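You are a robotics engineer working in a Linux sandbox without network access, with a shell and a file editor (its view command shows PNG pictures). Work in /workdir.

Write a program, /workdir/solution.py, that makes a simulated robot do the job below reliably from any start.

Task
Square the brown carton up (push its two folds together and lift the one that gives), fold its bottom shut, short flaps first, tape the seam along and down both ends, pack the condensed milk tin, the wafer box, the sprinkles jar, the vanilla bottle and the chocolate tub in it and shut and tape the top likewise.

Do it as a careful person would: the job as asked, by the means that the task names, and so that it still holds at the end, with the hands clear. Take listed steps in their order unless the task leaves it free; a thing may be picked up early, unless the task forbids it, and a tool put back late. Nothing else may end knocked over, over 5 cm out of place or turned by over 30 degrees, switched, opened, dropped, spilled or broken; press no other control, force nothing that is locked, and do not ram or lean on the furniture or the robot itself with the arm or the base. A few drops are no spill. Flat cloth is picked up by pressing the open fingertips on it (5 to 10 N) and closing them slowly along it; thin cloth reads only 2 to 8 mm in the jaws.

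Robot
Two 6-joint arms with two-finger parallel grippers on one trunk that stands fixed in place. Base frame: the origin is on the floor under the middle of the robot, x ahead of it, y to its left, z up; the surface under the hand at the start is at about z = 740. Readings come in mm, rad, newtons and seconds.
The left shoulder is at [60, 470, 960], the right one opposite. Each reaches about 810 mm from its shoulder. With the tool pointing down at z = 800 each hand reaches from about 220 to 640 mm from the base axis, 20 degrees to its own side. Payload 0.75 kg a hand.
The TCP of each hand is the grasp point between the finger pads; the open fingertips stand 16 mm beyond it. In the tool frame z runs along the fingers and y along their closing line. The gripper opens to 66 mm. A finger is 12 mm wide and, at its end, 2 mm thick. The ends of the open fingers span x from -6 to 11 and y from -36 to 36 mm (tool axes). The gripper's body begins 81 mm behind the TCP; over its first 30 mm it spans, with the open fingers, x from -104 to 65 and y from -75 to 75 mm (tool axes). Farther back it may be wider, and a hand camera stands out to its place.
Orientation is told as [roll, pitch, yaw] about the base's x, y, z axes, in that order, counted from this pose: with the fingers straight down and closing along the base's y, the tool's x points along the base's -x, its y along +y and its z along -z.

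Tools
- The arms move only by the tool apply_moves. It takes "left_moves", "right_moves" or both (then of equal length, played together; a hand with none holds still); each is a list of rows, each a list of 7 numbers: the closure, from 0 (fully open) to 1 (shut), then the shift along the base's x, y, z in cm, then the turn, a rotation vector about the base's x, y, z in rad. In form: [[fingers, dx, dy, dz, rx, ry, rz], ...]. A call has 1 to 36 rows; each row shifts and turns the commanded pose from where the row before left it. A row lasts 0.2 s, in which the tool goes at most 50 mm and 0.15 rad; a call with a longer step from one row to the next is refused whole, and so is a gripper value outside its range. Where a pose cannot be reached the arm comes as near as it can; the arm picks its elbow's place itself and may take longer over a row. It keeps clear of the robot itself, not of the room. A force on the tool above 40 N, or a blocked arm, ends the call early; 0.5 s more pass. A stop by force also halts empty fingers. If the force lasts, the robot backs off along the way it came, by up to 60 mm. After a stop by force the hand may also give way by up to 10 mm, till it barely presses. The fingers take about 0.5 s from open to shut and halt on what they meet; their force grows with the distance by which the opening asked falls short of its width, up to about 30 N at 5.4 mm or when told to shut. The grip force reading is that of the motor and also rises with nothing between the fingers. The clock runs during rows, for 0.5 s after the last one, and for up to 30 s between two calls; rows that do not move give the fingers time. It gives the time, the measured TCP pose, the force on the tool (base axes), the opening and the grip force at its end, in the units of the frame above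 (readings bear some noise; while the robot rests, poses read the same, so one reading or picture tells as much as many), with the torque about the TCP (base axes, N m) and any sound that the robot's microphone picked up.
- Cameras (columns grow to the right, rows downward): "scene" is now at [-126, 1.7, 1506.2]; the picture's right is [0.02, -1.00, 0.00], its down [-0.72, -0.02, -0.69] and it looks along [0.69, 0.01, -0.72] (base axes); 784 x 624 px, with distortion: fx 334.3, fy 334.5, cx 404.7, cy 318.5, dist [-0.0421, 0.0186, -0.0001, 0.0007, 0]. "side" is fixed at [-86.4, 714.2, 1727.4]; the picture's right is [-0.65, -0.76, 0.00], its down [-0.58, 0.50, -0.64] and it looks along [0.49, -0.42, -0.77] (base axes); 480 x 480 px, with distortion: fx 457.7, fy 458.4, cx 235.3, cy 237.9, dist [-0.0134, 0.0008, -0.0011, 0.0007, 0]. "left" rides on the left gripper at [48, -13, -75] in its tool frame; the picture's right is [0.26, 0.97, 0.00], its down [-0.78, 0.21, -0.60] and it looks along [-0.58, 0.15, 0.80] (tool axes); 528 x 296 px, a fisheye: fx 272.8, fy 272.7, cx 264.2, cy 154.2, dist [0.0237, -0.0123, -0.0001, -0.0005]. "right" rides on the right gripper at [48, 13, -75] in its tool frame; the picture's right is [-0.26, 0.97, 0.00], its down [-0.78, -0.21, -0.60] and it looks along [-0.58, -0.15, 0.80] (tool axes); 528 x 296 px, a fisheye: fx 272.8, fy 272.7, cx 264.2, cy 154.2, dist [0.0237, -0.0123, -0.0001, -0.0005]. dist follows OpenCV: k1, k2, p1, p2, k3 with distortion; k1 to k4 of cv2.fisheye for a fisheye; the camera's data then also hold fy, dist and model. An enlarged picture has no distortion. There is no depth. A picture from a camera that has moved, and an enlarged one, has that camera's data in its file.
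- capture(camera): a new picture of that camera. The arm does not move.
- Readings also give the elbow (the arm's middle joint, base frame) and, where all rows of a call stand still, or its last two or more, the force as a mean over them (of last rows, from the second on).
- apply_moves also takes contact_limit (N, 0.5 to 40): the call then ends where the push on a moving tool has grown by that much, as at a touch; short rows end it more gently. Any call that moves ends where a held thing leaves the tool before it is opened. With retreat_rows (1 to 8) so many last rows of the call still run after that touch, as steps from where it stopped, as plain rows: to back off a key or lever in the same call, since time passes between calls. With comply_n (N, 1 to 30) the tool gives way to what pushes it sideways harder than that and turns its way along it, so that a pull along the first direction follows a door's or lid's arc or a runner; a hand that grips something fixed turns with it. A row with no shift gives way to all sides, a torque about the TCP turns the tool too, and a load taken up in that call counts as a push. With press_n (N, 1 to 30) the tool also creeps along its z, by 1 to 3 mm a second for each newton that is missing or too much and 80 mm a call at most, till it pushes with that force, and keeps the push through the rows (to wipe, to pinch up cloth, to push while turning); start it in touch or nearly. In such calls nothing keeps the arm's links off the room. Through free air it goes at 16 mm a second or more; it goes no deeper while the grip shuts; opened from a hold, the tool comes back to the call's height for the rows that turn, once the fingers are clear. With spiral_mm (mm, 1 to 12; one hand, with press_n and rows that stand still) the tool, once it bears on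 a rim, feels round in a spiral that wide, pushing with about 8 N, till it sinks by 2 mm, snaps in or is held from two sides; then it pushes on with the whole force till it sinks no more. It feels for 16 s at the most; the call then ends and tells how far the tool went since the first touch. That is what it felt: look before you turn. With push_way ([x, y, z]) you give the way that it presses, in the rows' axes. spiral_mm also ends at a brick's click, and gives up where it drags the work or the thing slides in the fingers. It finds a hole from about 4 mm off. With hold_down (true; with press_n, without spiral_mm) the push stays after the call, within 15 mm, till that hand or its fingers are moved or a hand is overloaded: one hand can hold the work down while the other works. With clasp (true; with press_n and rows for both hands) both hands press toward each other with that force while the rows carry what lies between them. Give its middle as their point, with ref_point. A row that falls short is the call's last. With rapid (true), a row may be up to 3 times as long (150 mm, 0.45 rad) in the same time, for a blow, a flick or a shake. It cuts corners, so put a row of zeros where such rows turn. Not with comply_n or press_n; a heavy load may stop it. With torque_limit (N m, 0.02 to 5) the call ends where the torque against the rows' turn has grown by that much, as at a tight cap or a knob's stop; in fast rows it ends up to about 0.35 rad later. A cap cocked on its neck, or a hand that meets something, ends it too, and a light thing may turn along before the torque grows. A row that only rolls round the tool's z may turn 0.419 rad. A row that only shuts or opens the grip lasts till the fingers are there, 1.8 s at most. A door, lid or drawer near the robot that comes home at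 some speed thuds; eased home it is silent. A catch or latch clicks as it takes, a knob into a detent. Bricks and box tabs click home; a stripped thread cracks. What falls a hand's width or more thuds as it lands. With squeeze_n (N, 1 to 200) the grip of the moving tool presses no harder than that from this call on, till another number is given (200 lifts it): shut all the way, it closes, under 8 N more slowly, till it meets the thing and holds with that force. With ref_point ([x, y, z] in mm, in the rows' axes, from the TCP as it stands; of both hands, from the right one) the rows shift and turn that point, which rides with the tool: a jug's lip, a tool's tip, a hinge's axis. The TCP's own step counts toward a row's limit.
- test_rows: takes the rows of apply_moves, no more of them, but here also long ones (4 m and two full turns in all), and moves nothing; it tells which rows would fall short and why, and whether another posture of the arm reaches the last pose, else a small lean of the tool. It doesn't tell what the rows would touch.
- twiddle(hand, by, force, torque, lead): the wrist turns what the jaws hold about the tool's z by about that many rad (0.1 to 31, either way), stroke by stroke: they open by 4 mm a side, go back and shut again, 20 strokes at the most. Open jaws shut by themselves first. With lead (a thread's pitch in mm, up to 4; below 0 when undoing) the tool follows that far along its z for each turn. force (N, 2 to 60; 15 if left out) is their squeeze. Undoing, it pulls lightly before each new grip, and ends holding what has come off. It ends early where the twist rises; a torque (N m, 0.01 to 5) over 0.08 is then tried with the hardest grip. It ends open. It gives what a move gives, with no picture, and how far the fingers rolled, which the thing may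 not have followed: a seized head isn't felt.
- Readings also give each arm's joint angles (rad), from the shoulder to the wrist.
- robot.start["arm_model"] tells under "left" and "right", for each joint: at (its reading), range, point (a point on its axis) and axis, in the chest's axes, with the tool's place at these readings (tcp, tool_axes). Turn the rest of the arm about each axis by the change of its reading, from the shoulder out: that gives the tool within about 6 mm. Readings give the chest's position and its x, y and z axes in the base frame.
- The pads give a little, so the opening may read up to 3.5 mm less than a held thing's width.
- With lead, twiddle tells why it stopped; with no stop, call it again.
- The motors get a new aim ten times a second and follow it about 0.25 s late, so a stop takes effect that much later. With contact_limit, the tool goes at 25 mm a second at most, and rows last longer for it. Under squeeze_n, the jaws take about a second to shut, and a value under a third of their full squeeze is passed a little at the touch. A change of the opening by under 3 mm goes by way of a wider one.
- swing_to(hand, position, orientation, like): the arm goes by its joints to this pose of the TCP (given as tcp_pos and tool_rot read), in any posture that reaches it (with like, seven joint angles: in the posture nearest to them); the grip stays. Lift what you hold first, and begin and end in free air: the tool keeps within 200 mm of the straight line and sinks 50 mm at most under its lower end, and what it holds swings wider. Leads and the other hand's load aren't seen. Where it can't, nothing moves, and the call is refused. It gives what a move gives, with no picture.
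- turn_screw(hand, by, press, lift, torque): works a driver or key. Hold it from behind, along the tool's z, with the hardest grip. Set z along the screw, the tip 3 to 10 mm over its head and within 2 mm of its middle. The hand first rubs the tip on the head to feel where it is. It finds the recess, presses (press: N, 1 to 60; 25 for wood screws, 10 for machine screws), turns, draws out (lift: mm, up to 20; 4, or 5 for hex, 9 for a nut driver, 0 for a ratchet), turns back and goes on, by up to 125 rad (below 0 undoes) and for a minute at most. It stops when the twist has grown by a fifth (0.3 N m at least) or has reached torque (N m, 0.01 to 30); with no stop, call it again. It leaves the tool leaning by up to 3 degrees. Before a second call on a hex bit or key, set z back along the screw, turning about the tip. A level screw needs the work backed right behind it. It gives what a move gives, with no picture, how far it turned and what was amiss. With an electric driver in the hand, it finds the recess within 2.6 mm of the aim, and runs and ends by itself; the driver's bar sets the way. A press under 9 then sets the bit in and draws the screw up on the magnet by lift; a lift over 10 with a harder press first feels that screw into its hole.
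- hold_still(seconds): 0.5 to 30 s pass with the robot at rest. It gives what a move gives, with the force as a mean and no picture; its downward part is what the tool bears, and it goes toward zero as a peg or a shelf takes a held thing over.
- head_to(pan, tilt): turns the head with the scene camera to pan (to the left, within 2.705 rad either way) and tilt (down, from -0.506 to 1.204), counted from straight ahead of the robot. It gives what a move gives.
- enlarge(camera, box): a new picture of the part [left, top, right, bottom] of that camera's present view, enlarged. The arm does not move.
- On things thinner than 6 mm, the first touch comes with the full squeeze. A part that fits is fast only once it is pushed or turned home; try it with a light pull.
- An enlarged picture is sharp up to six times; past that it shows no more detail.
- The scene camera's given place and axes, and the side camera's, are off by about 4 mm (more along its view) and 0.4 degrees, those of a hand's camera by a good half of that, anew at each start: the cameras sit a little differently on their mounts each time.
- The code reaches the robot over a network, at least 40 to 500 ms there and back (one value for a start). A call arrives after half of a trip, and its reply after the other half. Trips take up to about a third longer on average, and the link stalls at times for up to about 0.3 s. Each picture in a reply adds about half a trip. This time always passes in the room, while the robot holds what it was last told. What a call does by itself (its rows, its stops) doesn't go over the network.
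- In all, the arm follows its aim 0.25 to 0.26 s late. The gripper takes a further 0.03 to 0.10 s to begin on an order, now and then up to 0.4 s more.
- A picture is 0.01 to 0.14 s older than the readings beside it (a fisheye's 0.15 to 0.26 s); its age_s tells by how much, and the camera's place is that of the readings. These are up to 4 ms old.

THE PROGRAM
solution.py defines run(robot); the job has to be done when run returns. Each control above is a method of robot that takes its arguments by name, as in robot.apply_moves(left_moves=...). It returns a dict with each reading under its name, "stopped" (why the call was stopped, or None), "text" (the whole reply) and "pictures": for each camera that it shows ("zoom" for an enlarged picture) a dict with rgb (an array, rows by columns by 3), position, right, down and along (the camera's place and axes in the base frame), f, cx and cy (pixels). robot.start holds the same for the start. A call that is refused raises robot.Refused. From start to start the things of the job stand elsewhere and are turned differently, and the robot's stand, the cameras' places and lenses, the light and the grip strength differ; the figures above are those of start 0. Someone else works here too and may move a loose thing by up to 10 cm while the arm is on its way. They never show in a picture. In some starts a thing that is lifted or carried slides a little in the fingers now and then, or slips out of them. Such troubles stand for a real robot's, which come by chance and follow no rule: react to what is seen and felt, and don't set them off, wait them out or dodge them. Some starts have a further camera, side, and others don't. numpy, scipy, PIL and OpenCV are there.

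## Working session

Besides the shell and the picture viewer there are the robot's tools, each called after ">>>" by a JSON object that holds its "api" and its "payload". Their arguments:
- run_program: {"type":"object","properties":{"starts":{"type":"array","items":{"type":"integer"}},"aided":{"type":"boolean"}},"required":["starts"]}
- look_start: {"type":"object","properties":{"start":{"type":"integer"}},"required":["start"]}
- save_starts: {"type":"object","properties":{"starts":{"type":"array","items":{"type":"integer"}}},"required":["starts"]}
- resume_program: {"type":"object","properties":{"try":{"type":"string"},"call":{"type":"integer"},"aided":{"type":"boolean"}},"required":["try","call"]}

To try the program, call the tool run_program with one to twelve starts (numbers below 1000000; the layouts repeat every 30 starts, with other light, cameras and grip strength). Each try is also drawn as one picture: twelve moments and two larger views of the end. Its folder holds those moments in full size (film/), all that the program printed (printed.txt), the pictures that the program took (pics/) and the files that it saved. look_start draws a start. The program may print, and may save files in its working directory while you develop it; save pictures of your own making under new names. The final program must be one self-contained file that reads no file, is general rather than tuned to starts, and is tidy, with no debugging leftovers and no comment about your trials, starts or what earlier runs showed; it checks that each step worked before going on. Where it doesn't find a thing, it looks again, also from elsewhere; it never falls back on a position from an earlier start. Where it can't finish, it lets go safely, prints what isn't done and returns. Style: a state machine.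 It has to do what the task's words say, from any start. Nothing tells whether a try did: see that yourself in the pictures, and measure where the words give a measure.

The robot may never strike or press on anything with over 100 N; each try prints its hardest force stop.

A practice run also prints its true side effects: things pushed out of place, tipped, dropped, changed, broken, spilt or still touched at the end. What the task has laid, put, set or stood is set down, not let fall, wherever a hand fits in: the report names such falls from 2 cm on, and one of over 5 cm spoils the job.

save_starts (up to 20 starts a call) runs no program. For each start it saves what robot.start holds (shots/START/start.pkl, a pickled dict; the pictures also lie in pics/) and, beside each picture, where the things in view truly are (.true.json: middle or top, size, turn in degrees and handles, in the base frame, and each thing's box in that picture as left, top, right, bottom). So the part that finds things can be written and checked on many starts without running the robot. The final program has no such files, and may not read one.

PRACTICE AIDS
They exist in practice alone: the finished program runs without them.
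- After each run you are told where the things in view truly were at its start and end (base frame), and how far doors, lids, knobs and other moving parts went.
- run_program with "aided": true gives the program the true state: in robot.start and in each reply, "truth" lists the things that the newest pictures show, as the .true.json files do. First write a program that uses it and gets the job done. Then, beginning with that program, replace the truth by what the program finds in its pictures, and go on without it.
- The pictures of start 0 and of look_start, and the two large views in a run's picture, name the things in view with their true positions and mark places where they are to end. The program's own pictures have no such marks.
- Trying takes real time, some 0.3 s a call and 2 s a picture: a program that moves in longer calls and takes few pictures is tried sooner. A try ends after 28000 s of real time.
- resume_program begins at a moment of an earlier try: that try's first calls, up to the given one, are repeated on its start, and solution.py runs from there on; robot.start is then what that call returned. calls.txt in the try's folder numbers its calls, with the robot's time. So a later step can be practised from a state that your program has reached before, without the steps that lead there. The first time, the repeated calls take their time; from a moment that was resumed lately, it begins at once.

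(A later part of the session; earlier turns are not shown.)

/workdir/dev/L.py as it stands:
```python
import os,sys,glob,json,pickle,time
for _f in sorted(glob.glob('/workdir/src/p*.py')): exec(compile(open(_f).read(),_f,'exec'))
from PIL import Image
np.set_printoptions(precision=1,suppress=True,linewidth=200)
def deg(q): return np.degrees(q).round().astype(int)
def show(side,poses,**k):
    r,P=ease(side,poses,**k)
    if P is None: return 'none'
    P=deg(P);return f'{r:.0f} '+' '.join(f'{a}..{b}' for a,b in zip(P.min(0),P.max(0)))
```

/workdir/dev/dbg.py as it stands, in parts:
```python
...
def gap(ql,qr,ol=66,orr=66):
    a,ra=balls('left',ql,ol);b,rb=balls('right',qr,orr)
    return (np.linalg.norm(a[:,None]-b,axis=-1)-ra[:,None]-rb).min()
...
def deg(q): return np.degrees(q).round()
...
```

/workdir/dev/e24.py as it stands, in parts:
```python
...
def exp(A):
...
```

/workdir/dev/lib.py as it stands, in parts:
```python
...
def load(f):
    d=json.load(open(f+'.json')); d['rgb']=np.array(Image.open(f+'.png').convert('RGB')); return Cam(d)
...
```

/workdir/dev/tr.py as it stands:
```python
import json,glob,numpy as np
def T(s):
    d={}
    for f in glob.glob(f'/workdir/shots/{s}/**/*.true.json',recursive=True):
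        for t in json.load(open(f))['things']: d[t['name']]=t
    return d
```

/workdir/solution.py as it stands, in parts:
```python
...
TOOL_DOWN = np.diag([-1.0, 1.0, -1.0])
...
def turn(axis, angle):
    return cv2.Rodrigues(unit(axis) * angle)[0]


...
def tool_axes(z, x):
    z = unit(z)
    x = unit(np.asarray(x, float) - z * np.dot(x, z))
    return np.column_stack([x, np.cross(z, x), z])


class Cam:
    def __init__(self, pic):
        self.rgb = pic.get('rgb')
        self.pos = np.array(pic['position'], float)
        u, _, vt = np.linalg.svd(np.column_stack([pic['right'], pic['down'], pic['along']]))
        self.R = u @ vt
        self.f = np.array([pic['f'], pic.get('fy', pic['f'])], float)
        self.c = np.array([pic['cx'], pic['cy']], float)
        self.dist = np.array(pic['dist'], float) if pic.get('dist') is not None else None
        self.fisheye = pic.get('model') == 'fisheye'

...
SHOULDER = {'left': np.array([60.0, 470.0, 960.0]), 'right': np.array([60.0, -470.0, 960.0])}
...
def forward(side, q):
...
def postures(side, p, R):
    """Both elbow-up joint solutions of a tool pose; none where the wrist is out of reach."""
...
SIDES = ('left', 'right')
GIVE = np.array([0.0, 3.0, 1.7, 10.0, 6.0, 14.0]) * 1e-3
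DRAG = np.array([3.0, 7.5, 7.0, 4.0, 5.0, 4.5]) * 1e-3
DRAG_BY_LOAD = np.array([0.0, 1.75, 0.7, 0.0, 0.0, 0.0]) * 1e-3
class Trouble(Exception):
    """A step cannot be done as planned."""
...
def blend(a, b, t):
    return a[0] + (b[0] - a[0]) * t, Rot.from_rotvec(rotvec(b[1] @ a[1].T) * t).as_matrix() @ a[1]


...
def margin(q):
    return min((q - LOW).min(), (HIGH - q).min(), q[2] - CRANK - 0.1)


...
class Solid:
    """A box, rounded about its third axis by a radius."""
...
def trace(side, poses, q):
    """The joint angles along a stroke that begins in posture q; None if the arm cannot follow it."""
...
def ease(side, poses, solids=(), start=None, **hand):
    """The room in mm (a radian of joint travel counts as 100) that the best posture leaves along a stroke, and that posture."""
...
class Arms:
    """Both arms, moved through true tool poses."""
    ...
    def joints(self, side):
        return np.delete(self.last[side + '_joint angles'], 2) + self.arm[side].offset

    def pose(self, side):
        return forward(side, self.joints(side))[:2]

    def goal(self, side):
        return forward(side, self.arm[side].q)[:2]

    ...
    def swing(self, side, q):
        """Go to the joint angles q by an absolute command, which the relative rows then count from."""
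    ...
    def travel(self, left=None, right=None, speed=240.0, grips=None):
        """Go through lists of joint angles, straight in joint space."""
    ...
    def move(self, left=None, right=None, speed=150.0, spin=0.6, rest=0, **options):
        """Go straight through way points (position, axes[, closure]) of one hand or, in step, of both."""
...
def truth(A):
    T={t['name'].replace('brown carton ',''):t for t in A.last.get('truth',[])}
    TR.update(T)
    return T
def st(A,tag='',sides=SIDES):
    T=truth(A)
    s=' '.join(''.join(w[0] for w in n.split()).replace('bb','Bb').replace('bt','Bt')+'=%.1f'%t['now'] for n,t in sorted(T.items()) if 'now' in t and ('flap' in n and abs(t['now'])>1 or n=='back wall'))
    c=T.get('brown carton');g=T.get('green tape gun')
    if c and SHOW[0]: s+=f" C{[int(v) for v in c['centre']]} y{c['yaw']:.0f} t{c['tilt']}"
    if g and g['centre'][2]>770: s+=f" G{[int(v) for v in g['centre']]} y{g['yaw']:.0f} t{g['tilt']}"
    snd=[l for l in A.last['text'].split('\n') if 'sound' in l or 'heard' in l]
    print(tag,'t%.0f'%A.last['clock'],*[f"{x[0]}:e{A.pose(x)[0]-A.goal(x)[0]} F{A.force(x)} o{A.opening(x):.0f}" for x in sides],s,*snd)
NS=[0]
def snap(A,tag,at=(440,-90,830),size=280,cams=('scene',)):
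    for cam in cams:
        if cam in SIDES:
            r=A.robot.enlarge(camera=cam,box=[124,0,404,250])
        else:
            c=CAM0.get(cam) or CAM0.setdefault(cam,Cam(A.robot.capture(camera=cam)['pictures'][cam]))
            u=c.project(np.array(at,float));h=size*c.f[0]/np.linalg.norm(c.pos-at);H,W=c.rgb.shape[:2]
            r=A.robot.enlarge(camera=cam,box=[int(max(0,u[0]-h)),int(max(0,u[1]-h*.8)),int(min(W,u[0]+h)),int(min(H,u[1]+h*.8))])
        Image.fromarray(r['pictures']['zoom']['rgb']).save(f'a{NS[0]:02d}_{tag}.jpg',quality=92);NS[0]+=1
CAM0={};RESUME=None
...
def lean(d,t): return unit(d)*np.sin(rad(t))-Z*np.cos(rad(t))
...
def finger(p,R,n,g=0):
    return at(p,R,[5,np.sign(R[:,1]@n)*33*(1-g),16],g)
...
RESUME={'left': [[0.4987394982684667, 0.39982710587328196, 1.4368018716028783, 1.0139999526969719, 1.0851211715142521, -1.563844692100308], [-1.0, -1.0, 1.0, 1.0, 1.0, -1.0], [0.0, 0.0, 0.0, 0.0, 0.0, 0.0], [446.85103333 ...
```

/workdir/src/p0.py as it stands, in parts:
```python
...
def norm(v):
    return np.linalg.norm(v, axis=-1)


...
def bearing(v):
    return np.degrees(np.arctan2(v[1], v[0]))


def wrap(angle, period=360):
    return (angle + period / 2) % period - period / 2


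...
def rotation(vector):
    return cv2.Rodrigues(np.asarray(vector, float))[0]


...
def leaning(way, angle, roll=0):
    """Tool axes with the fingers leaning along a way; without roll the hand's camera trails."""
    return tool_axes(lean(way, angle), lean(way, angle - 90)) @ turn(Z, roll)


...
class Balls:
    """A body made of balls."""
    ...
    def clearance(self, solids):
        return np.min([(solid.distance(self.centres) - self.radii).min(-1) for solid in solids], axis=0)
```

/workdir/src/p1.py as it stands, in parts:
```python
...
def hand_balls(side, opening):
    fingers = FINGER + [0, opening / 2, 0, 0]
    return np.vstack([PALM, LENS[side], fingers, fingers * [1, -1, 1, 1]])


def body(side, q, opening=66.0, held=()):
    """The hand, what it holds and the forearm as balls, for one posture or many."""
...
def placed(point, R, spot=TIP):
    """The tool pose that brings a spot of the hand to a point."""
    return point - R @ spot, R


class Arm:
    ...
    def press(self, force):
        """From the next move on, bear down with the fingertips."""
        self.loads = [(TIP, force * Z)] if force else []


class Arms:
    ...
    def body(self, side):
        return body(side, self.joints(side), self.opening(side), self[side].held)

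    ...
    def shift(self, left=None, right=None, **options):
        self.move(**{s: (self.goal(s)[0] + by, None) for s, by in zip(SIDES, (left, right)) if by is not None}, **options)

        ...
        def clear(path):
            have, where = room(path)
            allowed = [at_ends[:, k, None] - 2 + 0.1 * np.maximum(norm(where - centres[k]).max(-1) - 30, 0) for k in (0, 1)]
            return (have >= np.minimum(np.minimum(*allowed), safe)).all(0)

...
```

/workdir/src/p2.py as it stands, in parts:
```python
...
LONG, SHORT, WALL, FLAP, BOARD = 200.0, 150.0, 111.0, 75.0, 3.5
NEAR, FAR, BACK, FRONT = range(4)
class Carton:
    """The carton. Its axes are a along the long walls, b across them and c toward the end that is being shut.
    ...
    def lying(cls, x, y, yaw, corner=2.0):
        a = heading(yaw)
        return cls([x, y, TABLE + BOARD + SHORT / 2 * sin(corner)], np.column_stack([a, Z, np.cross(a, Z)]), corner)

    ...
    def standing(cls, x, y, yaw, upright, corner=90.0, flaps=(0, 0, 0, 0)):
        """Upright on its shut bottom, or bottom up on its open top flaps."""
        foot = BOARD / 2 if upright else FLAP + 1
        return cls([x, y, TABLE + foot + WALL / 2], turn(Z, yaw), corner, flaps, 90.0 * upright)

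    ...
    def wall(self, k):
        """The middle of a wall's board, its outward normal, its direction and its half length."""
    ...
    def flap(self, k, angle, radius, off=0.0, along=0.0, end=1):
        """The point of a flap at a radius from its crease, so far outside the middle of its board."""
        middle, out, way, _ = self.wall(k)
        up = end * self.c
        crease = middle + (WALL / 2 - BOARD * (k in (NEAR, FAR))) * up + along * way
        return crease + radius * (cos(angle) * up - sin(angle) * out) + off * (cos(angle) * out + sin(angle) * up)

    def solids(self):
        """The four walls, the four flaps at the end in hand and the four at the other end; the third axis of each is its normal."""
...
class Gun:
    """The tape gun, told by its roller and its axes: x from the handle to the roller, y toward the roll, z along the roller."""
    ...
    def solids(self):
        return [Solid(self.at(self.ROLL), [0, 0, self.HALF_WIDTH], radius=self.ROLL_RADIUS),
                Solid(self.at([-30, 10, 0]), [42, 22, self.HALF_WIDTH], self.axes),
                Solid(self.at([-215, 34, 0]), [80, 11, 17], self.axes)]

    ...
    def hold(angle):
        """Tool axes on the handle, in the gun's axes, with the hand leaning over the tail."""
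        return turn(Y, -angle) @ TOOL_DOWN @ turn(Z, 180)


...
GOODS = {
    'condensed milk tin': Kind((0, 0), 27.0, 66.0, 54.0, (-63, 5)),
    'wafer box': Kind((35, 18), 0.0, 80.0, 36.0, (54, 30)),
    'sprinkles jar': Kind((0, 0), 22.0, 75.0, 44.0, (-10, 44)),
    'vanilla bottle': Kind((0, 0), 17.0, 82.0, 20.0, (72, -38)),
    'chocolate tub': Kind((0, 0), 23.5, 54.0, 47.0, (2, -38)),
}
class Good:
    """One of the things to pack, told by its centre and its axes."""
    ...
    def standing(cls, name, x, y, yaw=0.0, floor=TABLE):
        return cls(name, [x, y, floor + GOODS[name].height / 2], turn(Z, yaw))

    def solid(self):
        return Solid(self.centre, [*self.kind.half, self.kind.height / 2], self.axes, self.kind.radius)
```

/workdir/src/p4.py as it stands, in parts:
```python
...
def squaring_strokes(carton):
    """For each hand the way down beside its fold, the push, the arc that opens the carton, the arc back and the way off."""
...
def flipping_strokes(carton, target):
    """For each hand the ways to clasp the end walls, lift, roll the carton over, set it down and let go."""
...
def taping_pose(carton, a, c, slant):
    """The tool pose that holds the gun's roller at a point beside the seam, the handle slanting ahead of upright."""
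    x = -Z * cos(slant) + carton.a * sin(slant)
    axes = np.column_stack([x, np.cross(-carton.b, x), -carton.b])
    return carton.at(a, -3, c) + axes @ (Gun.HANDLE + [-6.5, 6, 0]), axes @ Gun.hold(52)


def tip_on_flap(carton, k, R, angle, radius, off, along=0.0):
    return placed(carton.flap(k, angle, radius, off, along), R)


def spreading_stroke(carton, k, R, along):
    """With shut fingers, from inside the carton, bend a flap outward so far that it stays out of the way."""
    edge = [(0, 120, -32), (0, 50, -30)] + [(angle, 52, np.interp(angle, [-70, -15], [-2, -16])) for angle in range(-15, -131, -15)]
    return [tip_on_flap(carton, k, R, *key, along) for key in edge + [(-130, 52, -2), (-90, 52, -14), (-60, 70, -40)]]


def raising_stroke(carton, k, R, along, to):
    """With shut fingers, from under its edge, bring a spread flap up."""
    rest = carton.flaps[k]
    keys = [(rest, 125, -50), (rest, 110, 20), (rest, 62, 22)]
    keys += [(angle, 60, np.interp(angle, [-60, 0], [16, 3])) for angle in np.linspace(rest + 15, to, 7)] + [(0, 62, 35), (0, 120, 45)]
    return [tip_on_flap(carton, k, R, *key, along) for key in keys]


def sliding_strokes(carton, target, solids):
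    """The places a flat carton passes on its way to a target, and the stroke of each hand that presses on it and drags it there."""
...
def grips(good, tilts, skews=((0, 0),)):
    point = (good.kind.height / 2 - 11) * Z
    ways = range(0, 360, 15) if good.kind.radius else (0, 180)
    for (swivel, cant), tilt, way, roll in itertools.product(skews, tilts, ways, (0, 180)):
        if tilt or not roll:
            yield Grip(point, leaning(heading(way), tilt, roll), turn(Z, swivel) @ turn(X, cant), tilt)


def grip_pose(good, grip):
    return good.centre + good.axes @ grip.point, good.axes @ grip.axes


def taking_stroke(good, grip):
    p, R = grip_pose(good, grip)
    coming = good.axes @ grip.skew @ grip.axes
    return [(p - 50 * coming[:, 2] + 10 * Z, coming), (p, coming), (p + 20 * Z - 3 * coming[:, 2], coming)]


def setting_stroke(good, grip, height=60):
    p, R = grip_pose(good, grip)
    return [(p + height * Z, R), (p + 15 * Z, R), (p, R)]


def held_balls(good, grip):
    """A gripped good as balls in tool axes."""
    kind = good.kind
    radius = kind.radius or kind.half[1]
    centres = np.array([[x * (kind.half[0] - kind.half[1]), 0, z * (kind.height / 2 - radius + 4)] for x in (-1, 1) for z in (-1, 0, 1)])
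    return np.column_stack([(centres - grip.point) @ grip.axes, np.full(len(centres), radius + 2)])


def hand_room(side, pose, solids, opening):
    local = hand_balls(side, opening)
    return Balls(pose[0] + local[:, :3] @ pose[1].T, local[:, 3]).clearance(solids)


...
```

```bash
cd /workdir; cat > /tmp/t2.py <<'E'
exec(open('/workdir/dev/L.py').read())
B=Carton.standing(0,0,0,True,flaps=[-66]*4);S=B.solids()[:8];N=list(GOODS)
from scipy.interpolate import RegularGridInterpolator as RG
xs,ys=np.arange(-84,85,3.),np.arange(-60,61,3.)
def table(n,yaw):
    g=Good.standing(n,0,0,yaw,747);loc=hand_balls('right',g.kind.width+8)
    P=np.array([(lambda p,R:p+loc[:,:3]@R.T)(*grip_pose(g,k)) for k in grips(g,[10])])[::1 if n=='wafer box' else 2]
    W=np.array([[np.minimum(Balls(P+[x,y,0],loc[:,3]).clearance(S),gap(Good.standing(n,x,y,yaw,747),S[:4]) if abs(x)+g.kind.radius<100 and abs(y)+g.kind.radius<75 else -9) for y in ys] for x in xs])
    return W,P[:,15:],loc[15:,3]
TB={(n,y):table(n,y) for n in N for y in((0,90) if n=='wafer box' else(0,))}
def score(x,yaw,order,v=False):
    out=[];done=[]
    for i in order:
        w=yaw*(i==1);a,b=xs[x[i,0]],ys[x[i,1]];g=Good.standing(N[i],a,b,w,747);W,P,r=TB[N[i],w];c=W[x[i,0],x[i,1]]
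        if i==1: c=np.minimum(c,min(100-abs(a)-(18 if w else 35),75-abs(b)-(35 if w else 18)))
        if done: c=np.minimum(np.minimum(c,Balls(P+[a,b,0],r).clearance(done)),gap(g,done))
        c=c.max()
        if abs(a)<36 and not(abs(a)<=(3 if i!=3 else 6) and i!=0 and (i!=1 or w)): c-=6
        out.append(c);done.append(g.solid())
    if v:print(order,yaw,[(xs[a],ys[b]) for a,b in x].__repr__().replace('np.float64',''),np.round(out))
    return np.log(np.exp(-np.array(out)/2).sum())*2
rng=np.random.default_rng(0)
order=eval(sys.argv[1]);R=[]
for k in range(60):
    yaw=90*(k%2);x=np.c_[rng.integers(6,51,5),rng.integers(6,35,5)];s=score(x,yaw,order)
    for it in range(900):
        y=np.clip(x+np.round(rng.normal(size=(5,2))*(rng.random((5,1))<.3)*(6 if it<400 else 1.3)).astype(int),0,[56,40]);t=score(y,yaw,order)
        if t<=s:x,s=y,t
    R.append((s,k,x,yaw))
for s,k,x,yaw in sorted(R)[:3]:score(x,yaw,order,True)
E
python3 /tmp/t2.py [0,1,2,3,4] & python3 /tmp/t2.py [4,0,2,1,3]; wait
```

```text
[4, 0, 2, 1, 3] 90 [((-21.0), (-33.0)), ((42.0), (-21.0)), ((-66.0), (3.0)), ((42.0), (45.0)), ((-9.0), (33.0))] [13.  9.  9.  8. 10.]
[4, 0, 2, 1, 3] 90 [((6.0), (30.0)), ((-39.0), (-30.0)), ((66.0), (12.0)), ((-57.0), (39.0)), ((36.0), (-39.0))] [ 8. 12. 10. 10. 10.]
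[4, 0, 2, 1, 3] 90 [((-18.0), (-18.0)), ((45.0), (-30.0)), ((-36.0), (39.0)), ((-72.0), (-18.0)), ((36.0), (36.0))] [ 8. 17. 10.  8. 10.]
[0, 1, 2, 3, 4] 90 [((36.0), (12.0)), ((-36.0), (-24.0)), ((36.0), (-45.0)), ((-39.0), (42.0)), ((-39.0), (42.0))] [15. 16.  8. 10.  5.]
[0, 1, 2, 3, 4] 90 [((-60.0), (6.0)), ((48.0), (30.0)), ((-36.0), (-45.0)), ((48.0), (-45.0)), ((0.0), (15.0))] [10.  5.  7. 13.  6.]
[0, 1, 2, 3, 4] 90 [((3.0), (-36.0)), ((-3.0), (33.0)), ((63.0), (3.0)), ((60.0), (-48.0)), ((-66.0), (-9.0))] [ 6.  7. 15.  6.  6.]
```

```bash
cd /workdir; python3 - <<'E'
s=open('src/p2.py').read()
for a,b in(('(-63, 5)','(0, -38)'),('(54, 30)','(-2, 32)'),('(-10, 44)','(62, 12)'),('(72, -38)','(66, -44)'),('(2, -38)','(-66, -3)')): s=s.replace(a,b)
open('src/p2.py','w').write(s)
E
cat > src/p5.py <<'E'


# ---------------------------------------------------------------- the job

FURNITURE = [Solid([550, 0, TABLE - 40], [340, 1000, 40])]
REST = {'left': np.array([280.0, 430.0, 1080.0]), 'right': np.array([280.0, -520.0, 1080.0])}
FLOOR = TABLE + 2 * BOARD
SPREAD = (-66,) * 4


class Job:
    """The state machine. Each state is a method that does one step, checks it and returns the next state."""

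    def __init__(self, robot):
        self.arms = Arms(robot)
        self.eyes = Eyes(robot, self.arms)
        self.carton = self.gun = self.flat_place = self.place = None
        self.goods, self.packed = {}, {}
        self.upright = False

    # ---- helpers

    def station(self, upright, corner=90.0, flaps=(0, 0, 0, 0)):
        """The carton where both hands can work on it."""
        return Carton.standing(*self.place, -46, upright, corner, flaps)

    def around(self, *but):
        """All that an arm may run into, but for some things."""
        things = [thing for thing in (self.carton, self.gun, self.eyes.room) if thing and thing not in but]
        goods = [good.solid() for name, good in {**self.goods, **self.packed}.items() if name not in but]
        return FURNITURE + goods + [solid for thing in things for solid in thing.solids()]

    def begin(self, side, stroke, grip=None, but=()):
        """Take a hand to the first pose of a stroke, in the posture that suits all of it."""
        path = ease(side, stroke)[1]
        if path is None:
            raise Trouble(f'the {side} arm cannot follow its stroke')
        self.arms.travel(side, path[0], self.around(*but), grip)

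    def rest(self, *sides):
        for side in sides or SIDES:
            if norm(self.arms.pose(side)[0] - REST[side]) > 30:
                self.begin(side, [(REST[side], TOOL_DOWN)])

    def begin_both(self, strokes, grip):
        """Take both hands to their strokes; the one whose place is free goes first."""
        paths = {side: ease(side, strokes[side])[1] for side in SIDES}
        if any(path is None for path in paths.values()):
            raise Trouble('an arm cannot follow its stroke')
        room = {side: body(side, paths[side][0]).clearance([self.arms.body(OTHER[side])]) for side in SIDES}
        first = max(SIDES, key=room.get)
        if room[first] < 20:
            self.rest(OTHER[first])
        for side in (first, OTHER[first]):
            self.arms.travel(side, paths[side][0], self.around(), grip)

    def look(self, flaps=None, corner=None):
        """Find the carton again, its flaps and corner being about as expected."""
        old = self.carton
        self.carton = self.eyes.carton(Carton(old.centre, old.axes, old.corner if corner is None else corner,
                                              old.flaps if flaps is None else flaps, old.far_flaps))
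        return self.carton

    # ---- finding things and making room

    def survey(self):
        for side in SIDES:
            self.arms.swing(side, self.arms.joints(side))
        self.rest()
        self.carton, self.gun, self.goods = self.eyes.survey()
        roll = self.gun.at(Gun.ROLL)[1]
        self.flat_place = Carton.lying(430, max(roll + 243, -185), -91)
        self.place = 405, max(roll + 225, -170)
        return self.slide

    def slide(self):
        """Drag the flat carton to where both folds are in reach."""
        arms, flat, target = self.arms, self.carton, self.flat_place
        if (np.abs(flat.centre - target.centre) < [12, 10, 99]).all() and abs(flat.yaw - target.yaw) < 4:
            return self.square
        strokes = sliding_strokes(flat, target, self.gun.solids())[1]
        self.begin_both(strokes, 1)
        arms.move(**{side: strokes[side][1] for side in SIDES})
        arms.move(**{side: strokes[side][2] for side in SIDES}, speed=40)
        for side in SIDES:
            arms[side].press(12)
        arms.move(**{side: strokes[side][2:-1] for side in SIDES}, speed=50)
        for side in SIDES:
            arms[side].press(0)
        arms.move(**{side: strokes[side][-1] for side in SIDES})
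        self.carton = self.eyes.carton(target)
        return self.slide

    # ---- setting the carton up

    def square(self):
        """Push the two folds together and lift the one that gives."""
        phases = squaring_strokes(self.carton)
        self.begin_both({side: sum((phase[side] for phase in phases.values()), []) for side in SIDES}, 1)
        for name, speed in (('down', 60), ('push', 20), ('open', 70), ('ease', 100), ('off', 150)):
            self.arms.move(**phases[name], speed=speed)
        flat = self.carton
        self.carton = self.eyes.carton(Carton.lying(*(flat.centre + 20 * flat.a)[:2], flat.yaw, 42))
        if self.carton.corner < 25:
            raise Trouble('the carton did not open')
        return self.stand

    def stand(self):
        """Take the opened carton by its upper bottom flap and stand it bottom up."""
        arms, tube = self.arms, self.carton
        way = -tube.c * cos(30) - Z * sin(30)
        R, edge = tool_axes(way, tube.a), tube.flap(BACK, 0, FLAP, along=-37)
        stroke = [placed(point, R) for point in (edge - 30 * way + 60 * Z, edge - 30 * way, edge + 45 * way)]
        target = self.station(False)
        down = [placed(target.flap(BACK, 0, 30, along=-37) + height * Z, tool_axes(-Z, target.a)) for height in (40, 15, 0)]
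        p, half = stroke[-1][0], blend(stroke[-1], down[0], 0.4)
        carry = [(p + [20, 0, 140], R), (half[0] * LEVEL + 1010 * Z, half[1]), down[0]]
        self.begin('left', [placed(target.at(-270, 60, 120), leaning(target.a, 55))], 0)
        self.begin('right', stroke + carry, 0)
        arms.move(right=stroke[1:], speed=80)
        arms.move(right=[(p + 45 * t * Z, R, t) for t in np.linspace(0.1, 1, 8)], rest=2)
        arms.move(right=carry, rest=2)
        arms.move(right=down[1:], speed=40)
        across = SHORT / 2 * (target.b - target.a * cos(tube.corner + 10) - target.b * sin(tube.corner + 10))
        self.carton = self.eyes.carton(Carton(target.centre + across, target.axes, tube.corner + 10))
        return self.fold_first_flap

    def fold_first_flap(self):
        """While the right hand holds the carton, fold its near short flap, which squares it and keeps it so."""
        held = self.carton
        self.carton = box = Carton(held.wall(BACK)[0] - (SHORT + BOARD) / 2 * held.b, held.axes)
        R = leaning(box.a, 55)
        keys = [(0, 90, 40 + SHORT * cos(held.corner)), (0, 50, 20 + SHORT * cos(held.corner))]
        keys += [(angle, 50, 5) for angle in range(0, 91, 15)] + [(108, 45, 5)]
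        stroke = [tip_on_flap(box, NEAR, R, *key, 10) for key in keys]
        self.arms.move(left=stroke[:2])
        self.arms.move(left=stroke[2:], speed=50)
        self.arms.move(right=(None, None, 0.5), rest=2)
        self.arms.move(right=(self.arms.goal('right')[0] + 70 * Z + 25 * box.a - 10 * box.b, tool_axes(lean(-box.a, 10), box.a)))
        if self.look((100, 0, 0, 0)).corner < 84:
            raise Trouble('the carton is not square')
        return self.fold_second_flap

    def far_flap_stroke(self):
        box = self.carton
        R = leaning(box.b, 8)
        keys = [(0, 110, 27), (0, 60, 17)] + [(angle, 60, 2) for angle in range(0, 61, 15)] + [(75, 63, 2), (90, 66, 2)]
        return [finger(box.flap(FAR, *key, -20), R, box.a) for key in keys] + [placed(box.at(0, -20, -14), R)]

    def fold_second_flap(self):
        """Fold the far short flap, and end with a finger of the right hand on each short flap."""
        stroke = self.far_flap_stroke()
        self.arms.move(right=stroke[:2])
        self.arms.move(right=stroke[2:], speed=45)
        return self.fold_long_flaps

    def fold_long_flaps(self):
        """Fold the back flap over the short ones, hold it there and fold the front flap."""
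        arms, box = self.arms, self.carton
        R = leaning(box.a, 55)
        arms.move(left=[tip_on_flap(box, NEAR, R, *key) for key in ((90, 50, 22), (0, 100, 32))])
        box = self.look((100, 100, *box.flaps[2:]))
        z = lean(turn(Z, -25) @ box.a, 52)
        R = tool_axes(z, np.cross(box.b - 0.27 * Z, z))
        keys = [(0, 110, 45), (0, 56, 35), (0, 56, 15)] + [(angle, 56, 5) for angle in range(0, 91, 15)] + [(90, 60, 5)]
        back = [finger(box.flap(BACK, *key, -60), R, -box.b) for key in keys + [(90, 60, 20), (60, 56, 35), (30, 56, 85)]]
        arms.move(left=back[:3])
        arms.move(left=back[3:-4], speed=40)
        arms['left'].press(12)
        arms.move(left=back[-4], rest=2)
        arms.shift(right=110 * Z - 20 * box.b + 30 * box.a)
        box = self.look((88, 88, 90, box.flaps[FRONT]))
        R = leaning(box.b, 40)
        keys = [(0, 110, 52), (0, 55, 30)] + [(angle, 55, 5) for angle in (0, 15, 30, 45, 60, 75, 90, 98)] + [(60, 55, 32), (40, 55, 82)]
        front = [tip_on_flap(box, FRONT, R, *key, -45) for key in keys]
        arms.move(right=front[:2])
        arms.move(right=front[2:-2], speed=50)
        arms['left'].press(0)
        arms.move(left=back[-3:], right=front[-3:], speed=100)
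        self.look((60, 60, 50, 50))
        return self.take_gun

    # ---- taping

    def gun_stroke(self):
        """The way down onto the gun's handle, and the posture above it."""
        p = self.gun.at(Gun.HANDLE)
        strokes = [[(p + height * Z, self.gun.axes @ turn(X, cant) @ Gun.hold(43)) for height in (70, 6, 0)] for cant in (7, -7, 10, -10)]
        choices = [(stroke, trace('right', stroke, q)) for stroke in strokes for q in postures('right', *stroke[0]) if q[4] < 0 and q[5] < 0]
        choices = [(stroke, path) for stroke, path in choices if path is not None]
        if not choices:
            raise Trouble('the tape gun is out of reach')
        stroke, path = max(choices, key=lambda choice: min(margin(choice[1]).min(), 0.08))
        return stroke, path[0]

    def bear_gun(self, weight):
        R = Gun.hold(52)
        self.arms['right'].loads = [((Gun.WEIGHT_AT - Gun.HANDLE) @ R, -weight * Z)] if weight else []
        self.arms['right'].held = [np.column_stack([(Gun.BALLS[:, :3] - Gun.HANDLE) @ R, Gun.BALLS[:, 3]])] if weight else []

    def take_gun(self):
        arms = self.arms
        self.gun = self.eyes.gun(self.gun)
        stroke, q = self.gun_stroke()
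        arms.travel('right', q, self.around(), 0.2)
        arms.move(right=stroke[-1], speed=50)
        arms.move(right=(None, None, 1), rest=3)
        if not 17 < arms.opening('right') < 27:
            raise Trouble('the hand missed the tape gun')
        self.bear_gun(3.7)
        arms.move(right=stroke[0], speed=40)
        return self.tape

    def tape(self):
        """Roll the tape up the far end, along the seam and down the near end, and cut it there."""
        arms, box = self.arms, self.carton

        def roll(*keys, **options):
            arms.move(right=[taping_pose(self.carton, *key) for key in keys], **options)

        R = leaning(box.a, 45)
        self.begin('left', [placed(box.at(-60, 0, height), R) for height in (80, 5)], 0)
        arms['left'].press(20)
        arms.move(left=placed(box.at(-60, 0, 5), R), speed=40)
        box = self.look((90,) * 4)
        self.begin('right', [taping_pose(box, *key) for key in ((150, 30, 0), (130, -62, -30), (0, 7, 0), (-103, -62, 58))], but=[self.gun])
        self.bear_gun(7)
        roll((130, -62, -30), (122, -62, -30), speed=80)
        arms.heard = ''
        roll((96, -62, -30), speed=30, rest=1)
        roll((96, -14, -30), speed=30)
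        roll((103, -2, -30), (108, 10, -28), (105, 16, -25), (96, 13, -20), (85, 7, -15), speed=25)
        roll((0, 7, 0), speed=40)
        arms['left'].press(0)
        arms.shift(left=10 * Z, speed=30)
        arms.shift(left=30 * Z - 30 * box.a)
        R = leaning(turn(Z, -50) @ box.a, 55)
        arms.move(left=[(*placed(box.at(-70, 80, 40), R), 1), placed(box.at(-10, 55, 30), R)])
        arms.move(left=placed(box.at(-10, 55, 5), R), speed=30)
        arms['left'].press(24)
        arms.move(left=(None, None))
        roll((-98, 7, 5), speed=40)
        roll((-108, 12, 30), (-120, 8, 50), (-120, -4, 58), speed=30, spin=20)
        roll((-103, -6, 58), (-103, -62, 58), speed=30)
        roll((-106, -62, 32), spin=17)
        roll((-150, -60, 32), (-150, 60, 20), speed=80)
        arms['left'].press(0)
        arms.move(left=[placed(box.at(-10, 55, 30), R), placed(box.at(-120, 200, 120), R)])
        self.bear_gun(3.7)
        return self.put_gun_back

    def put_gun_back(self):
        arms = self.arms
        stroke, q = self.gun_stroke()
        arms.travel('right', q, self.around(self.gun))
        arms.move(right=stroke[1], speed=40)
        self.bear_gun(0)
        arms.move(right=stroke[2])
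        arms.move(right=(None, None, 0.2), rest=2)
        arms.move(right=stroke[0])
        self.look()
        return self.finish if self.upright else self.flip

    # ---- packing

    def flip(self):
        """Clasp the carton between both hands and turn its open top up."""
        target = self.station(True)
        phases = flipping_strokes(self.carton, target)
        self.begin_both({side: sum((phase[side] for phase in phases.values()), []) for side in SIDES}, 0)
        for name, speed, spin in (('down', 150, 35), ('clasp', 30, 35), ('lift', 60, 23), ('roll', 60, 35), ('lower', 50, 23),
                                  ('loose', 40, 35), ('off', 150, 35)):
            self.arms.move(**phases[name], speed=speed, spin=spin)
        self.carton, self.upright = self.eyes.carton(target), True
        return self.spread

    def flap_axes(self, k, swivel, tilt, roll):
        return leaning(turn(Z, swivel) @ -self.carton.wall(k)[1], tilt, roll)

    def spread(self):
        """Bend the top flaps outward, two opposite ones at a time, so that a hand fits into the carton."""
        if max(self.carton.flaps[2:]) > -45:
            along, hands = -60, [(BACK, 40, 38, 180), (FRONT, 0, 18, 90)]
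        elif max(self.carton.flaps[:2]) > -45:
            along, hands = 0, [(NEAR, 0, 35, 0), (FAR, 0, 18, 90)]
        else:
            return self.pack
        strokes = {side: spreading_stroke(self.carton, hand[0], self.flap_axes(*hand), along) for side, hand in zip(SIDES, hands)}
        self.begin_both(strokes, 1)
        self.arms.move(**strokes, speed=70)
        self.look([SPREAD[k] if k in (hands[0][0], hands[1][0]) else angle for k, angle in enumerate(self.carton.flaps)])
        return self.spread

    def takings(self, side, good, solids, tilts, skews=((0, 0),), need=6):
        """The grips with which a hand can take a good, each with the room it leaves."""
        opening = min(good.kind.width + 22, 66)
        for grip in grips(good, tilts, skews):
            stroke = taking_stroke(good, grip)
            if postures(side, *stroke[1]):
                room = ease(side, stroke, solids, opening)[0]
                if room > need:
                    yield min(room, 20), grip

    def into_carton(self, good, grip):
        """The room left at best, and the place, when the right hand sets a gripped good into the carton."""
        box, choices = self.carton, []
        solids = box.solids()[:8] + [other.solid() for other in self.packed.values()]
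        turns = range(0, 360, 15) if good.kind.radius else (90, 270)
        for angle, da, db in itertools.product(turns, (0, -3, 3), (0, -3, 3)):
            a, b = good.kind.slot[0] + da, good.kind.slot[1] + db
            place = Good.standing(good.name, *box.at(a, b, 0)[:2], box.yaw + angle, FLOOR - 2 * (abs(a) < 20))
            room = min(hand_room('right', grip_pose(place, grip), solids, good.kind.width + 8), gap(place, solids), 10)
            choices.append((room - 0.4 * np.hypot(da, db), place))
        for room, place in sorted(choices, key=lambda choice: -choice[0]):
            if ease('right', setting_stroke(place, grip, 150))[0] > 10:
                return room, place
        return -np.inf, None

    def packing_grip(self, good):
        """The best grip with which the right hand can both take a good and set it into the carton."""
        for tilt in (0, 5, 10, 15):
            found = sorted(self.takings('right', good, self.around(good.name), [tilt]), key=lambda choice: -choice[0])
            for _, grip in found[:2]:
                if self.into_carton(good, grip)[0] > 2:
                    return grip
        return None

    def relay(self, good):
        """A hand, a grip and a place on the table from which the right hand can pack the good."""
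        solids = self.around(good.name)
        spots = [np.array([x, y, 0.0]) for x in range(270, 471, 20) for y in range(0, 161, 20)]
        places = []
        for spot in sorted(spots, key=lambda spot: norm((spot - SHOULDER['right']) * LEVEL)):
            place = Good.standing(good.name, *spot[:2], bearing(spot - SHOULDER['right']))
            if len(places) < 4 and gap(place, solids[1:]) > 20 and self.packing_grip(place):
                places.append(place)
        return self.moving(good, places, solids)

    def moving(self, good, places, solids):
        """A hand, a grip and the first of some places to which it can move a good."""
        for tilt, side in itertools.product(range(0, 71, 10), SIDES):
            found = sorted(self.takings(side, good, solids, [tilt]), key=lambda choice: -choice[0])
            for place, (_, grip) in itertools.product(places, found[:3]):
                turns = range(0, 360, 20) if good.kind.radius else (0, 180)
                turned = [Good(good.name, place.centre, turn(Z, angle) @ place.axes) for angle in turns]
                rooms = [min(ease(side, setting_stroke(one, grip), solids, good.kind.width + 12)[0], 20)
                         - abs(wrap(one.yaw - good.yaw)) / 90 for one in turned]
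                if max(rooms) > 6:
                    return side, grip, turned[int(np.argmax(rooms))]
        return None

    def take(self, side, good, grip):
        arms, width = self.arms, good.kind.width
        stroke = taking_stroke(good, grip)
        self.begin(side, stroke, max(1 - (width + 22) / 66, 0))
        arms.move(**{side: stroke[1]}, speed=70)
        arms.move(**{side: (None, None, 1)}, rest=2)
        if abs(arms.opening(side) - width + 1.5) > 5:
            raise Trouble(f'the hand missed the {good.name}')
        arms[side].held = [held_balls(good, grip)]
        arms.move(**{side: stroke[2]}, speed=60)
        del self.goods[good.name]

    def set_down(self, side, place, grip, height):
        arms = self.arms
        stroke = setting_stroke(place, grip, height)
        self.begin(side, stroke)
        arms.move(**{side: stroke[1]}, speed=110)
        arms.move(**{side: stroke[2]}, speed=30)
        arms.move(**{side: (None, None, max(1 - (place.kind.width + 8) / 66, 0))}, rest=2)
        arms[side].held = []
        arms.move(**{side: (stroke[2][0] + max(height - 30, 50) * Z, None)}, speed=110)

    def pack(self):
        """Set the next good into the carton, after bringing it into the right hand's reach if need be."""
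        if not self.goods:
            return self.raise_flaps
        self.rest('left')
        self.look()
        for name in [name for name in GOODS if name in self.goods]:
            good = self.goods[name] = self.eyes.good(self.goods[name])
            grip = self.packing_grip(good)
            if grip:
                self.take('right', good, grip)
                place = self.into_carton(good, grip)[1]
                self.set_down('right', place, grip, 150)
                self.packed[name] = place
                return self.pack
            plan = self.relay(good)
            if plan:
                side, grip, place = plan
                self.take(side, good, grip)
                self.set_down(side, place, grip, 20)
                self.goods[name] = place
                return self.pack
        raise Trouble('no hand can get at the goods')

    def raise_flaps(self):
        """Bring the spread flaps upright again, two opposite ones at a time."""
        if min(self.carton.flaps[2:]) < -15:
            along, hands = -60, [(BACK, 40, 40, 180), (FRONT, -10, 35, 0)]
        elif min(self.carton.flaps[:2]) < -15:
            along, hands = 0, [(NEAR, 0, 40, 0), (FAR, -20, 35, -90)]
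        else:
            return self.fold_short_flaps
        strokes = {side: raising_stroke(self.carton, hand[0], self.flap_axes(*hand), along, 20) for side, hand in zip(SIDES, hands)}
        self.begin_both(strokes, 1)
        self.arms.move(**strokes, speed=80)
        self.look([0 if k in (hands[0][0], hands[1][0]) else angle for k, angle in enumerate(self.carton.flaps)])
        return self.raise_flaps

    def fold_short_flaps(self):
        """Fold both short flaps at once, and end with a finger of the right hand on each."""
        box = self.carton
        keys = [(0, 100, 40), (0, 50, 25)] + [(angle, 50, 5) for angle in range(0, 91, 15)] + [(108, 45, 5)]
        strokes = {'left': [tip_on_flap(box, NEAR, leaning(box.a, 55), *key) for key in keys], 'right': self.far_flap_stroke()}
        self.begin_both(strokes, 0)
        self.arms.move(**{side: stroke[1] for side, stroke in strokes.items()})
        self.arms.move(**{side: stroke[2:] for side, stroke in strokes.items()}, speed=45)
        return self.fold_long_flaps

    def finish(self):
        self.rest()
E
cat > dev/wrap.py <<'E'


# ======== dev wrapper
import json,pickle,time,base64,traceback,io,os
from PIL import Image
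np.set_printoptions(precision=1,suppress=True,linewidth=200)
TR={};NS=[0];RESUME=None;STOP=();SNAP=();START=None;VERB=();CUR=['']
def truth(r):
    T={t['name'].replace('brown carton ',''):t for t in r.get('truth') or []};TR.update(T);return T
def true_carton(T,e):
    up=e.far_flaps>45;W=['left','right','front','back'] if up else ['left','right','back','front'];end=['top','bottom'] if up else ['bottom','top']
    names=[w+' wall' if w!='front' else 'brown carton' for w in W]+[f'{w} {x} flap' for x in end for w in W]
    fl=[T[n]['now'] if n in T else a for n,a in zip(names[4:8],e.flaps)]
    th=T['left wall']['now'] if 'left wall' in T else 180-T['back wall']['now'] if 'back wall' in T else T['right wall']['now'] if 'right wall' in T else None
    th=e.corner if th is None else 180-th if up else th
    mk=lambda x:Carton(e.centre+x[:3],rotation(x[3:]/100)@e.axes,th,fl,e.far_flaps)
    f=least_squares(lambda x:np.concatenate([s.centre-T[n]['centre'] for s,n in zip(mk(x).solids(),names) if n in T]+[x*.01]),np.zeros(6),loss='soft_l1')
    c=mk(f.x);c.tilt=np.degrees(norm(f.x[3:5]/100));return c
def true_good(T,n):
    t=T[n];g=Good(n,t['centre'],turn(Z,t.get('yaw',0)));g.tilt=t['tilt'];return g
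def true_gun(T):
    g=T['green tape gun'];return Gun(*(np.array(g['centre'])-turn(Z,g['yaw'])@[-141.5,50.5,0])[:2],g['yaw'])
def cs(c): return f"C{c.centre.round().astype(int)} y{c.yaw:.1f} th{c.corner:.0f} f{c.flaps.round().astype(int)}"+(f" t{c.tilt:.0f}" if getattr(c,'tilt',0)>2 else '')
def snap(J,tag,at=None,size=230,cams=('scene',)):
    at=J.carton.at(0,0,0) if at is None else np.array(at,float)
    for cam in cams:
        if cam in SIDES: r=J.arms.robot.capture(camera=cam);im=r['pictures'][cam]
        else:
            p=J.arms.robot.start.get('pictures',{}).get(cam) or CAM0.get(cam) or CAM0.setdefault(cam,J.arms.robot.capture(camera=cam)['pictures'][cam])
            d=at-p['position'];z=d@p['along'];u=np.array([d@p['right'],d@p['down']])/z*p['f']+[p['cx'],p['cy']];h=size*p['f']/z;H,W=p['rgb'].shape[:2]
            im=J.arms.robot.enlarge(camera=cam,box=[int(max(0,u[0]-h)),int(max(0,u[1]-h*.8)),int(min(W,u[0]+h)),int(min(H,u[1]+h*.8))])['pictures']['zoom']
        Image.fromarray(im['rgb']).save(f'a{NS[0]:02d}_{tag}.jpg',quality=90);NS[0]+=1
CAM0={}
class _P(pickle.Pickler):
    def persistent_id(s,o):
        if o is s.robot: return 'robot'
        if isinstance(o,type) and globals().get(o.__name__) is o and o.__module__==Job.__module__: return o.__name__
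class _U(pickle.Unpickler):
    def persistent_load(s,n): return s.robot if n=='robot' else globals()[n]
def dump(o,robot,f):
    with open(f,'wb') as h: p=_P(h,2);p.robot=robot;p.dump(o)
def undump(b,robot):
    u=_U(io.BytesIO(b));u.robot=robot;return u.load()
_play=Arms.play
def _lp(A,frames,*a,**k):
    try: _play(A,frames,*a,**k)
    finally:
        T=truth(A.last)
        if CUR[0] in VERB:
            J=CUR[1];s=cs(true_carton(T,J.carton)) if T else ''
            print('   ',*[f"{x[0]}:e{(A.pose(x)[0]-A.goal(x)[0]).round().astype(int)} o{A.opening(x):.0f}" for x in frames[0]],s,*[l[l.index('heard')+6:][:30] for l in A.last['text'].split('\n') if 'heard' in l])
Arms.play=_lp
def run(robot):
    if RESUME:
        import zlib
        J,name=undump(zlib.decompress(base64.b64decode(RESUME)),robot);J.arms.last=robot.start;state=getattr(J,START or name)
    else: J=Job(robot);state=J.survey
    CUR[1:]=[J];truth(robot.start);n=0;seen={}
    try:
        while state:
            name=CUR[0]=state.__name__;last=J.arms.last;t=last['clock'];seen[name]=seen.get(name,0)+1
            J.arms.last=None;dump((J,name),robot,f'm{n:02d}_{name}_{t:.1f}.pkl');J.arms.last=last
            if (name in STOP and n) or seen[name]>(14 if name=='pack' else 4): break
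            t0=time.process_time();state=state();T=truth(J.arms.last)
            print(n,name,f"t{J.arms.last['clock']:.0f} cpu{time.process_time()-t0:.0f}",cs(true_carton(T,J.carton)) if T else '');n+=1
            if name in SNAP: snap(J,name)
    except Exception:
        print(CUR[0],traceback.format_exc()[-330:]);snap(J,'fail')
    print(' '*2500)
E
cat > dev/teyes.py <<'E'
class Room0:
    def solids(s): return [Solid([760,0,850],[80,900,110]),Solid([450,480,790],[190,220,60]),Solid([450,-700,780],[190,190,40])]
class Eyes:
    def __init__(s,robot,arms): s.robot,s.arms,s.room=robot,arms,Room0()
    def survey(s):
        T=truth(s.robot.capture(camera='scene'))
        return s.carton(Carton.lying(480,-120,-94)),Gun(591.6,-431.9,7),{n:true_good(TR,n) for n in GOODS}
    def carton(s,e):
        c=true_carton(truth(s.arms.last),e);R=turn(Z,c.yaw-e.yaw)@e.axes
        z=Carton.lying(0,0,0,c.corner).centre[2] if abs(e.c[2])<.5 else e.centre[2]
        return Carton([*c.centre[:2],z],R,c.corner,c.flaps,e.far_flaps)
    def gun(s,g): return g
    def good(s,g): return true_good(TR,g.name)
E
cat > dev/mk <<'E'
#!/usr/bin/env python3
# mk "python settings" [run markindex]
import sys,glob,base64,zlib,os
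s=''.join(open(f).read() for f in sorted(glob.glob('/workdir/src/p*.py')))+open('/workdir/dev/wrap.py').read()
for a in sys.argv[1].split('@'): s+='\n'+(open('/workdir/dev/'+a).read() if a.endswith('.py') else a)+'\n'
if len(sys.argv)>2:
    r=glob.glob(f'/workdir/runs/{int(sys.argv[2]):03d}_*')[0];f=glob.glob(f'{r}/m{int(sys.argv[3]):02d}_*.pkl')[0];t=float(f[:-4].split('_')[-1])
    s+=f'\nRESUME={base64.b64encode(zlib.compress(open(f,"rb").read()))!r}\n'
    L=[l.split() for l in open(r+'/calls.txt')]
    print(os.path.basename(r),os.path.basename(f),min(L,key=lambda l:abs(float(l[1])-t))[:3])
open('/workdir/solution.py','w').write(s)
E
cat > dev/dry.py <<'E'
exec(open('/workdir/dev/L.py').read());exec(open('/workdir/dev/tr.py').read());exec(open('/workdir/dev/teyes.py').read())
GIVE*=0;DRAG*=0;DRAG_BY_LOAD*=0
class Dry:
    class Refused(Exception):pass
    def __init__(s):
        s.q={k:postures(k,REST[k]+50,TOOL_DOWN)[0] for k in SIDES};s.o={k:66 for k in SIDES};s.t=0;s.start=s.read()
    def read(s):
        d=dict(stopped=None,text='',clock=s.t)
        for k in SIDES:
            p,R=forward(k,s.q[k])[:2];d.update({k+'_joint angles':np.insert(s.q[k],2,0),k+'_tcp_pos':p,k+'_tool_rot':Rotation.from_matrix(R@TOOL_DOWN).as_euler('xyz'),k+'_opening':s.o[k]})
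        return d
    def swing_to(s,hand,position,orientation,like): s.q[hand]=np.delete(like,2);return s.read()
M={}
def play(A,frames,rest=0,**o):
    r=A.robot;r.t+=.2*(len(frames)+rest)+.8
    for f in frames:
        for k,(q,g) in f.items():
            M['jump']=min(M.get('jump',0),-np.degrees(np.abs(q-r.q[k]).max()));r.q[k]=A[k].q=q;A[k].grip=g;r.o[k]=66*(1-g)
            if g==1:
                p=forward(k,q)[0]
                for x in J.goods.values():
                    if norm(x.centre-p)<40: A[k].w=x.kind.width
                if J.gun and norm(J.gun.at(Gun.HANDLE)-p)<9: A[k].w=22
                r.o[k]=getattr(A[k],'w',0)
            else: A[k].w=0
        b={k:body(k,r.q[k],r.o[k],A[k].held) for k in SIDES}
        v=dict(hands=b['left'].clearance([b['right']]),trunk=min(x.clearance(TRUNK) for x in b.values()),lim=min(np.degrees(margin(q)) for q in r.q.values()))
        if J.goods and NAME!='pack': v['goods']=min(x.clearance([g.solid() for g in J.goods.values()]) for x in b.values())
        if sys._getframe(1).f_code.co_name=='move': v['sing']=min(np.degrees(abs(r.q[k][4])) for k in f)
        for k in v: M[k]=min(M.get(k,999),v[k])
    A.last=r.read()
Arms.play=play
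def dry(start,yaw=0):
    global J,NAME
    t=T(start)
    Eyes.survey=lambda s:(Carton.lying(487,-119,-94),Gun(591.6,-431.9,7),{n:Good(n,t[n]['centre'],turn(Z,t[n].get('yaw',0))) for n in GOODS})
    Eyes.carton=lambda s,e:e;Eyes.good=lambda s,g:g
    J=Job(Dry());state=J.survey
    while state:
        NAME=state.__name__;M.clear();t0=time.time();state=state();print(NAME,f't{J.arms.robot.t:.0f} cpu{time.time()-t0:.1f}',{k:round(v) for k,v in M.items() if v<30})
if __name__=='__main__': dry(0)
E
python3 dev/dry.py
```

```text
survey t2 cpu0.0 {'jump': -9, 'lim': 23}
slide t15 cpu0.1 {'jump': -6, 'lim': 18, 'goods': 15}
slide t15 cpu0.0 {}
square t37 cpu0.1 {'jump': -15, 'lim': 10, 'goods': 16, 'sing': 13}
stand t55 cpu0.1 {'jump': -20, 'trunk': -14, 'lim': 14}
fold_first_flap t65 cpu0.0 {'jump': -9, 'hands': -1, 'lim': 9, 'sing': 21}
fold_second_flap t73 cpu0.0 {'jump': -9, 'hands': 18, 'lim': 18}
fold_long_flaps t93 cpu0.1 {'jump': -19, 'hands': 1, 'sing': 16}
take_gun t106 cpu0.0 {'jump': -9, 'lim': 7, 'sing': 19}
tape t165 cpu0.2 {'jump': -22, 'hands': 0, 'lim': 18, 'sing': 25}
put_gun_back t177 cpu0.1 {'jump': -8, 'lim': 7, 'sing': 19}
flip t209 cpu0.1 {'jump': -11, 'trunk': 2, 'lim': 15, 'sing': 24}
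spread t227 cpu0.1 {'jump': -10, 'lim': 19, 'goods': 19, 'sing': 23}
spread t243 cpu0.1 {'jump': -9, 'lim': 26, 'sing': 26}
spread t243 cpu0.0 {}
pack t262 cpu1.9 {'jump': -11, 'trunk': 22}
pack t285 cpu0.5 {'jump': -11, 'trunk': 22, 'lim': 9}
pack t300 cpu0.4 {'jump': -9, 'lim': 10}
pack t323 cpu0.2 {'jump': -11, 'trunk': 28, 'lim': 10}
pack t343 cpu1.6 {'jump': -8, 'trunk': 12, 'lim': 9}
pack t366 cpu0.4 {'jump': -10, 'trunk': 25, 'lim': 21}
pack t386 cpu1.4 {'jump': -10, 'lim': 9}
pack t408 cpu0.3 {'jump': -9, 'lim': 11}Traceback (most recent call last):
  File "/workdir/dev/dry.py", line 41, in <module>
    if __name__=='__main__': dry(0)
                             ~~~^^^
  File "/workdir/dev/dry.py", line 40, in dry
    NAME=state.__name__;M.clear();t0=time.time();state=state();print(NAME,f't{J.arms.robot.t:.0f} cpu{time.time()-t0:.1f}',{k:round(v) for k,v in M.items() if v<30})
                                                       ~~~~~^^
  File "/workdir/src/p5.py", line 396, in pack
    raise Trouble('no hand can get at the goods')
Trouble: no hand can get at the goods
```

```bash
cd /workdir; cat > /tmp/t.py <<'E'
__name__='x';exec(open('/workdir/dev/dry.py').read())
import io,contextlib
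try:
    with contextlib.redirect_stdout(io.StringIO()): dry(0)
except Trouble: pass
g=J.goods['chocolate tub']
for tilt in(0,5,10,15):
    print(tilt,[round(J.into_carton(g,k)[0],1) for k in list(grips(g,[tilt]))[:2]])
for y in range(0,161,20): print(y,[next((t for t in (0,5,10,15,20,25) if any(True for _ in J.takings('right',Good.standing(g.name,x,y),J.around(g.name),[t]))),'-') for x in range(250,471,20)])
print([(t,len(list(J.takings('left',g,J.around(g.name),[t])))) for t in range(0,70,10)])
tube=Carton.lying(430,-162,-91,42);way=-tube.c*cos(30)-Z*sin(30);R, edge = tool_axes(way, tube.a), tube.flap(BACK, 0, FLAP, along=-37)
for p in (edge - 30 * way + 60 * Z, edge - 30 * way, edge + 45 * way):
    q=postures('right',*placed(p,R))[0];b=body('right',q);print(deg(q),[round(b.clearance([s])) for s in TRUNK])
target=J.station(False)
q=postures('left',*placed(target.at(-270, 60, 120), leaning(target.a, 55)))[0];b=body('left',q);print(deg(q),[round(b.clearance([s])) for s in TRUNK])
E
python3 /tmp/t.py
```

```text
0 [np.float64(-0.7), np.float64(-0.7)]
5 [np.float64(6.3), np.float64(5.7)]
10 [np.float64(4.5), np.float64(4.4)]
15 [np.float64(2.4), np.float64(2.3)]
0 ['-', 15, 20, 25, '-', '-', '-', '-', '-', '-', '-', '-']
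20 [10, 15, 15, 20, 25, '-', '-', '-', '-', '-', '-', '-']
40 [0, 0, 10, 15, 25, '-', '-', '-', '-', '-', '-', '-']
60 [0, 0, 0, 0, 0, 5, '-', '-', '-', '-', '-', '-']
80 [0, 0, 0, 5, 5, 10, 15, 15, '-', '-', '-', '-']
100 [5, 5, 10, 10, 15, 15, 20, 20, 25, '-', '-', '-']
120 [10, 10, 15, 15, 20, 20, 25, 25, '-', '-', '-', '-']
140 [20, 15, 20, 20, 25, 25, '-', '-', '-', '-', '-', '-']
160 [25, 25, 25, '-', '-', '-', '-', '-', '-', '-', '-', '-']
[(0, 0), (10, 0), (20, 0), (30, 0), (40, 0), (50, 0), (60, 0)]
[ 85   7 130 -71  66  42] [58, 446, 136]
[ 85  18 132 -77  62  55] [0, 446, 131]
[ 73  26 129 -90  56  61] [13, 462, 138]
[ 74 -12 120 -49  30  62] [209, 181, 466]
```

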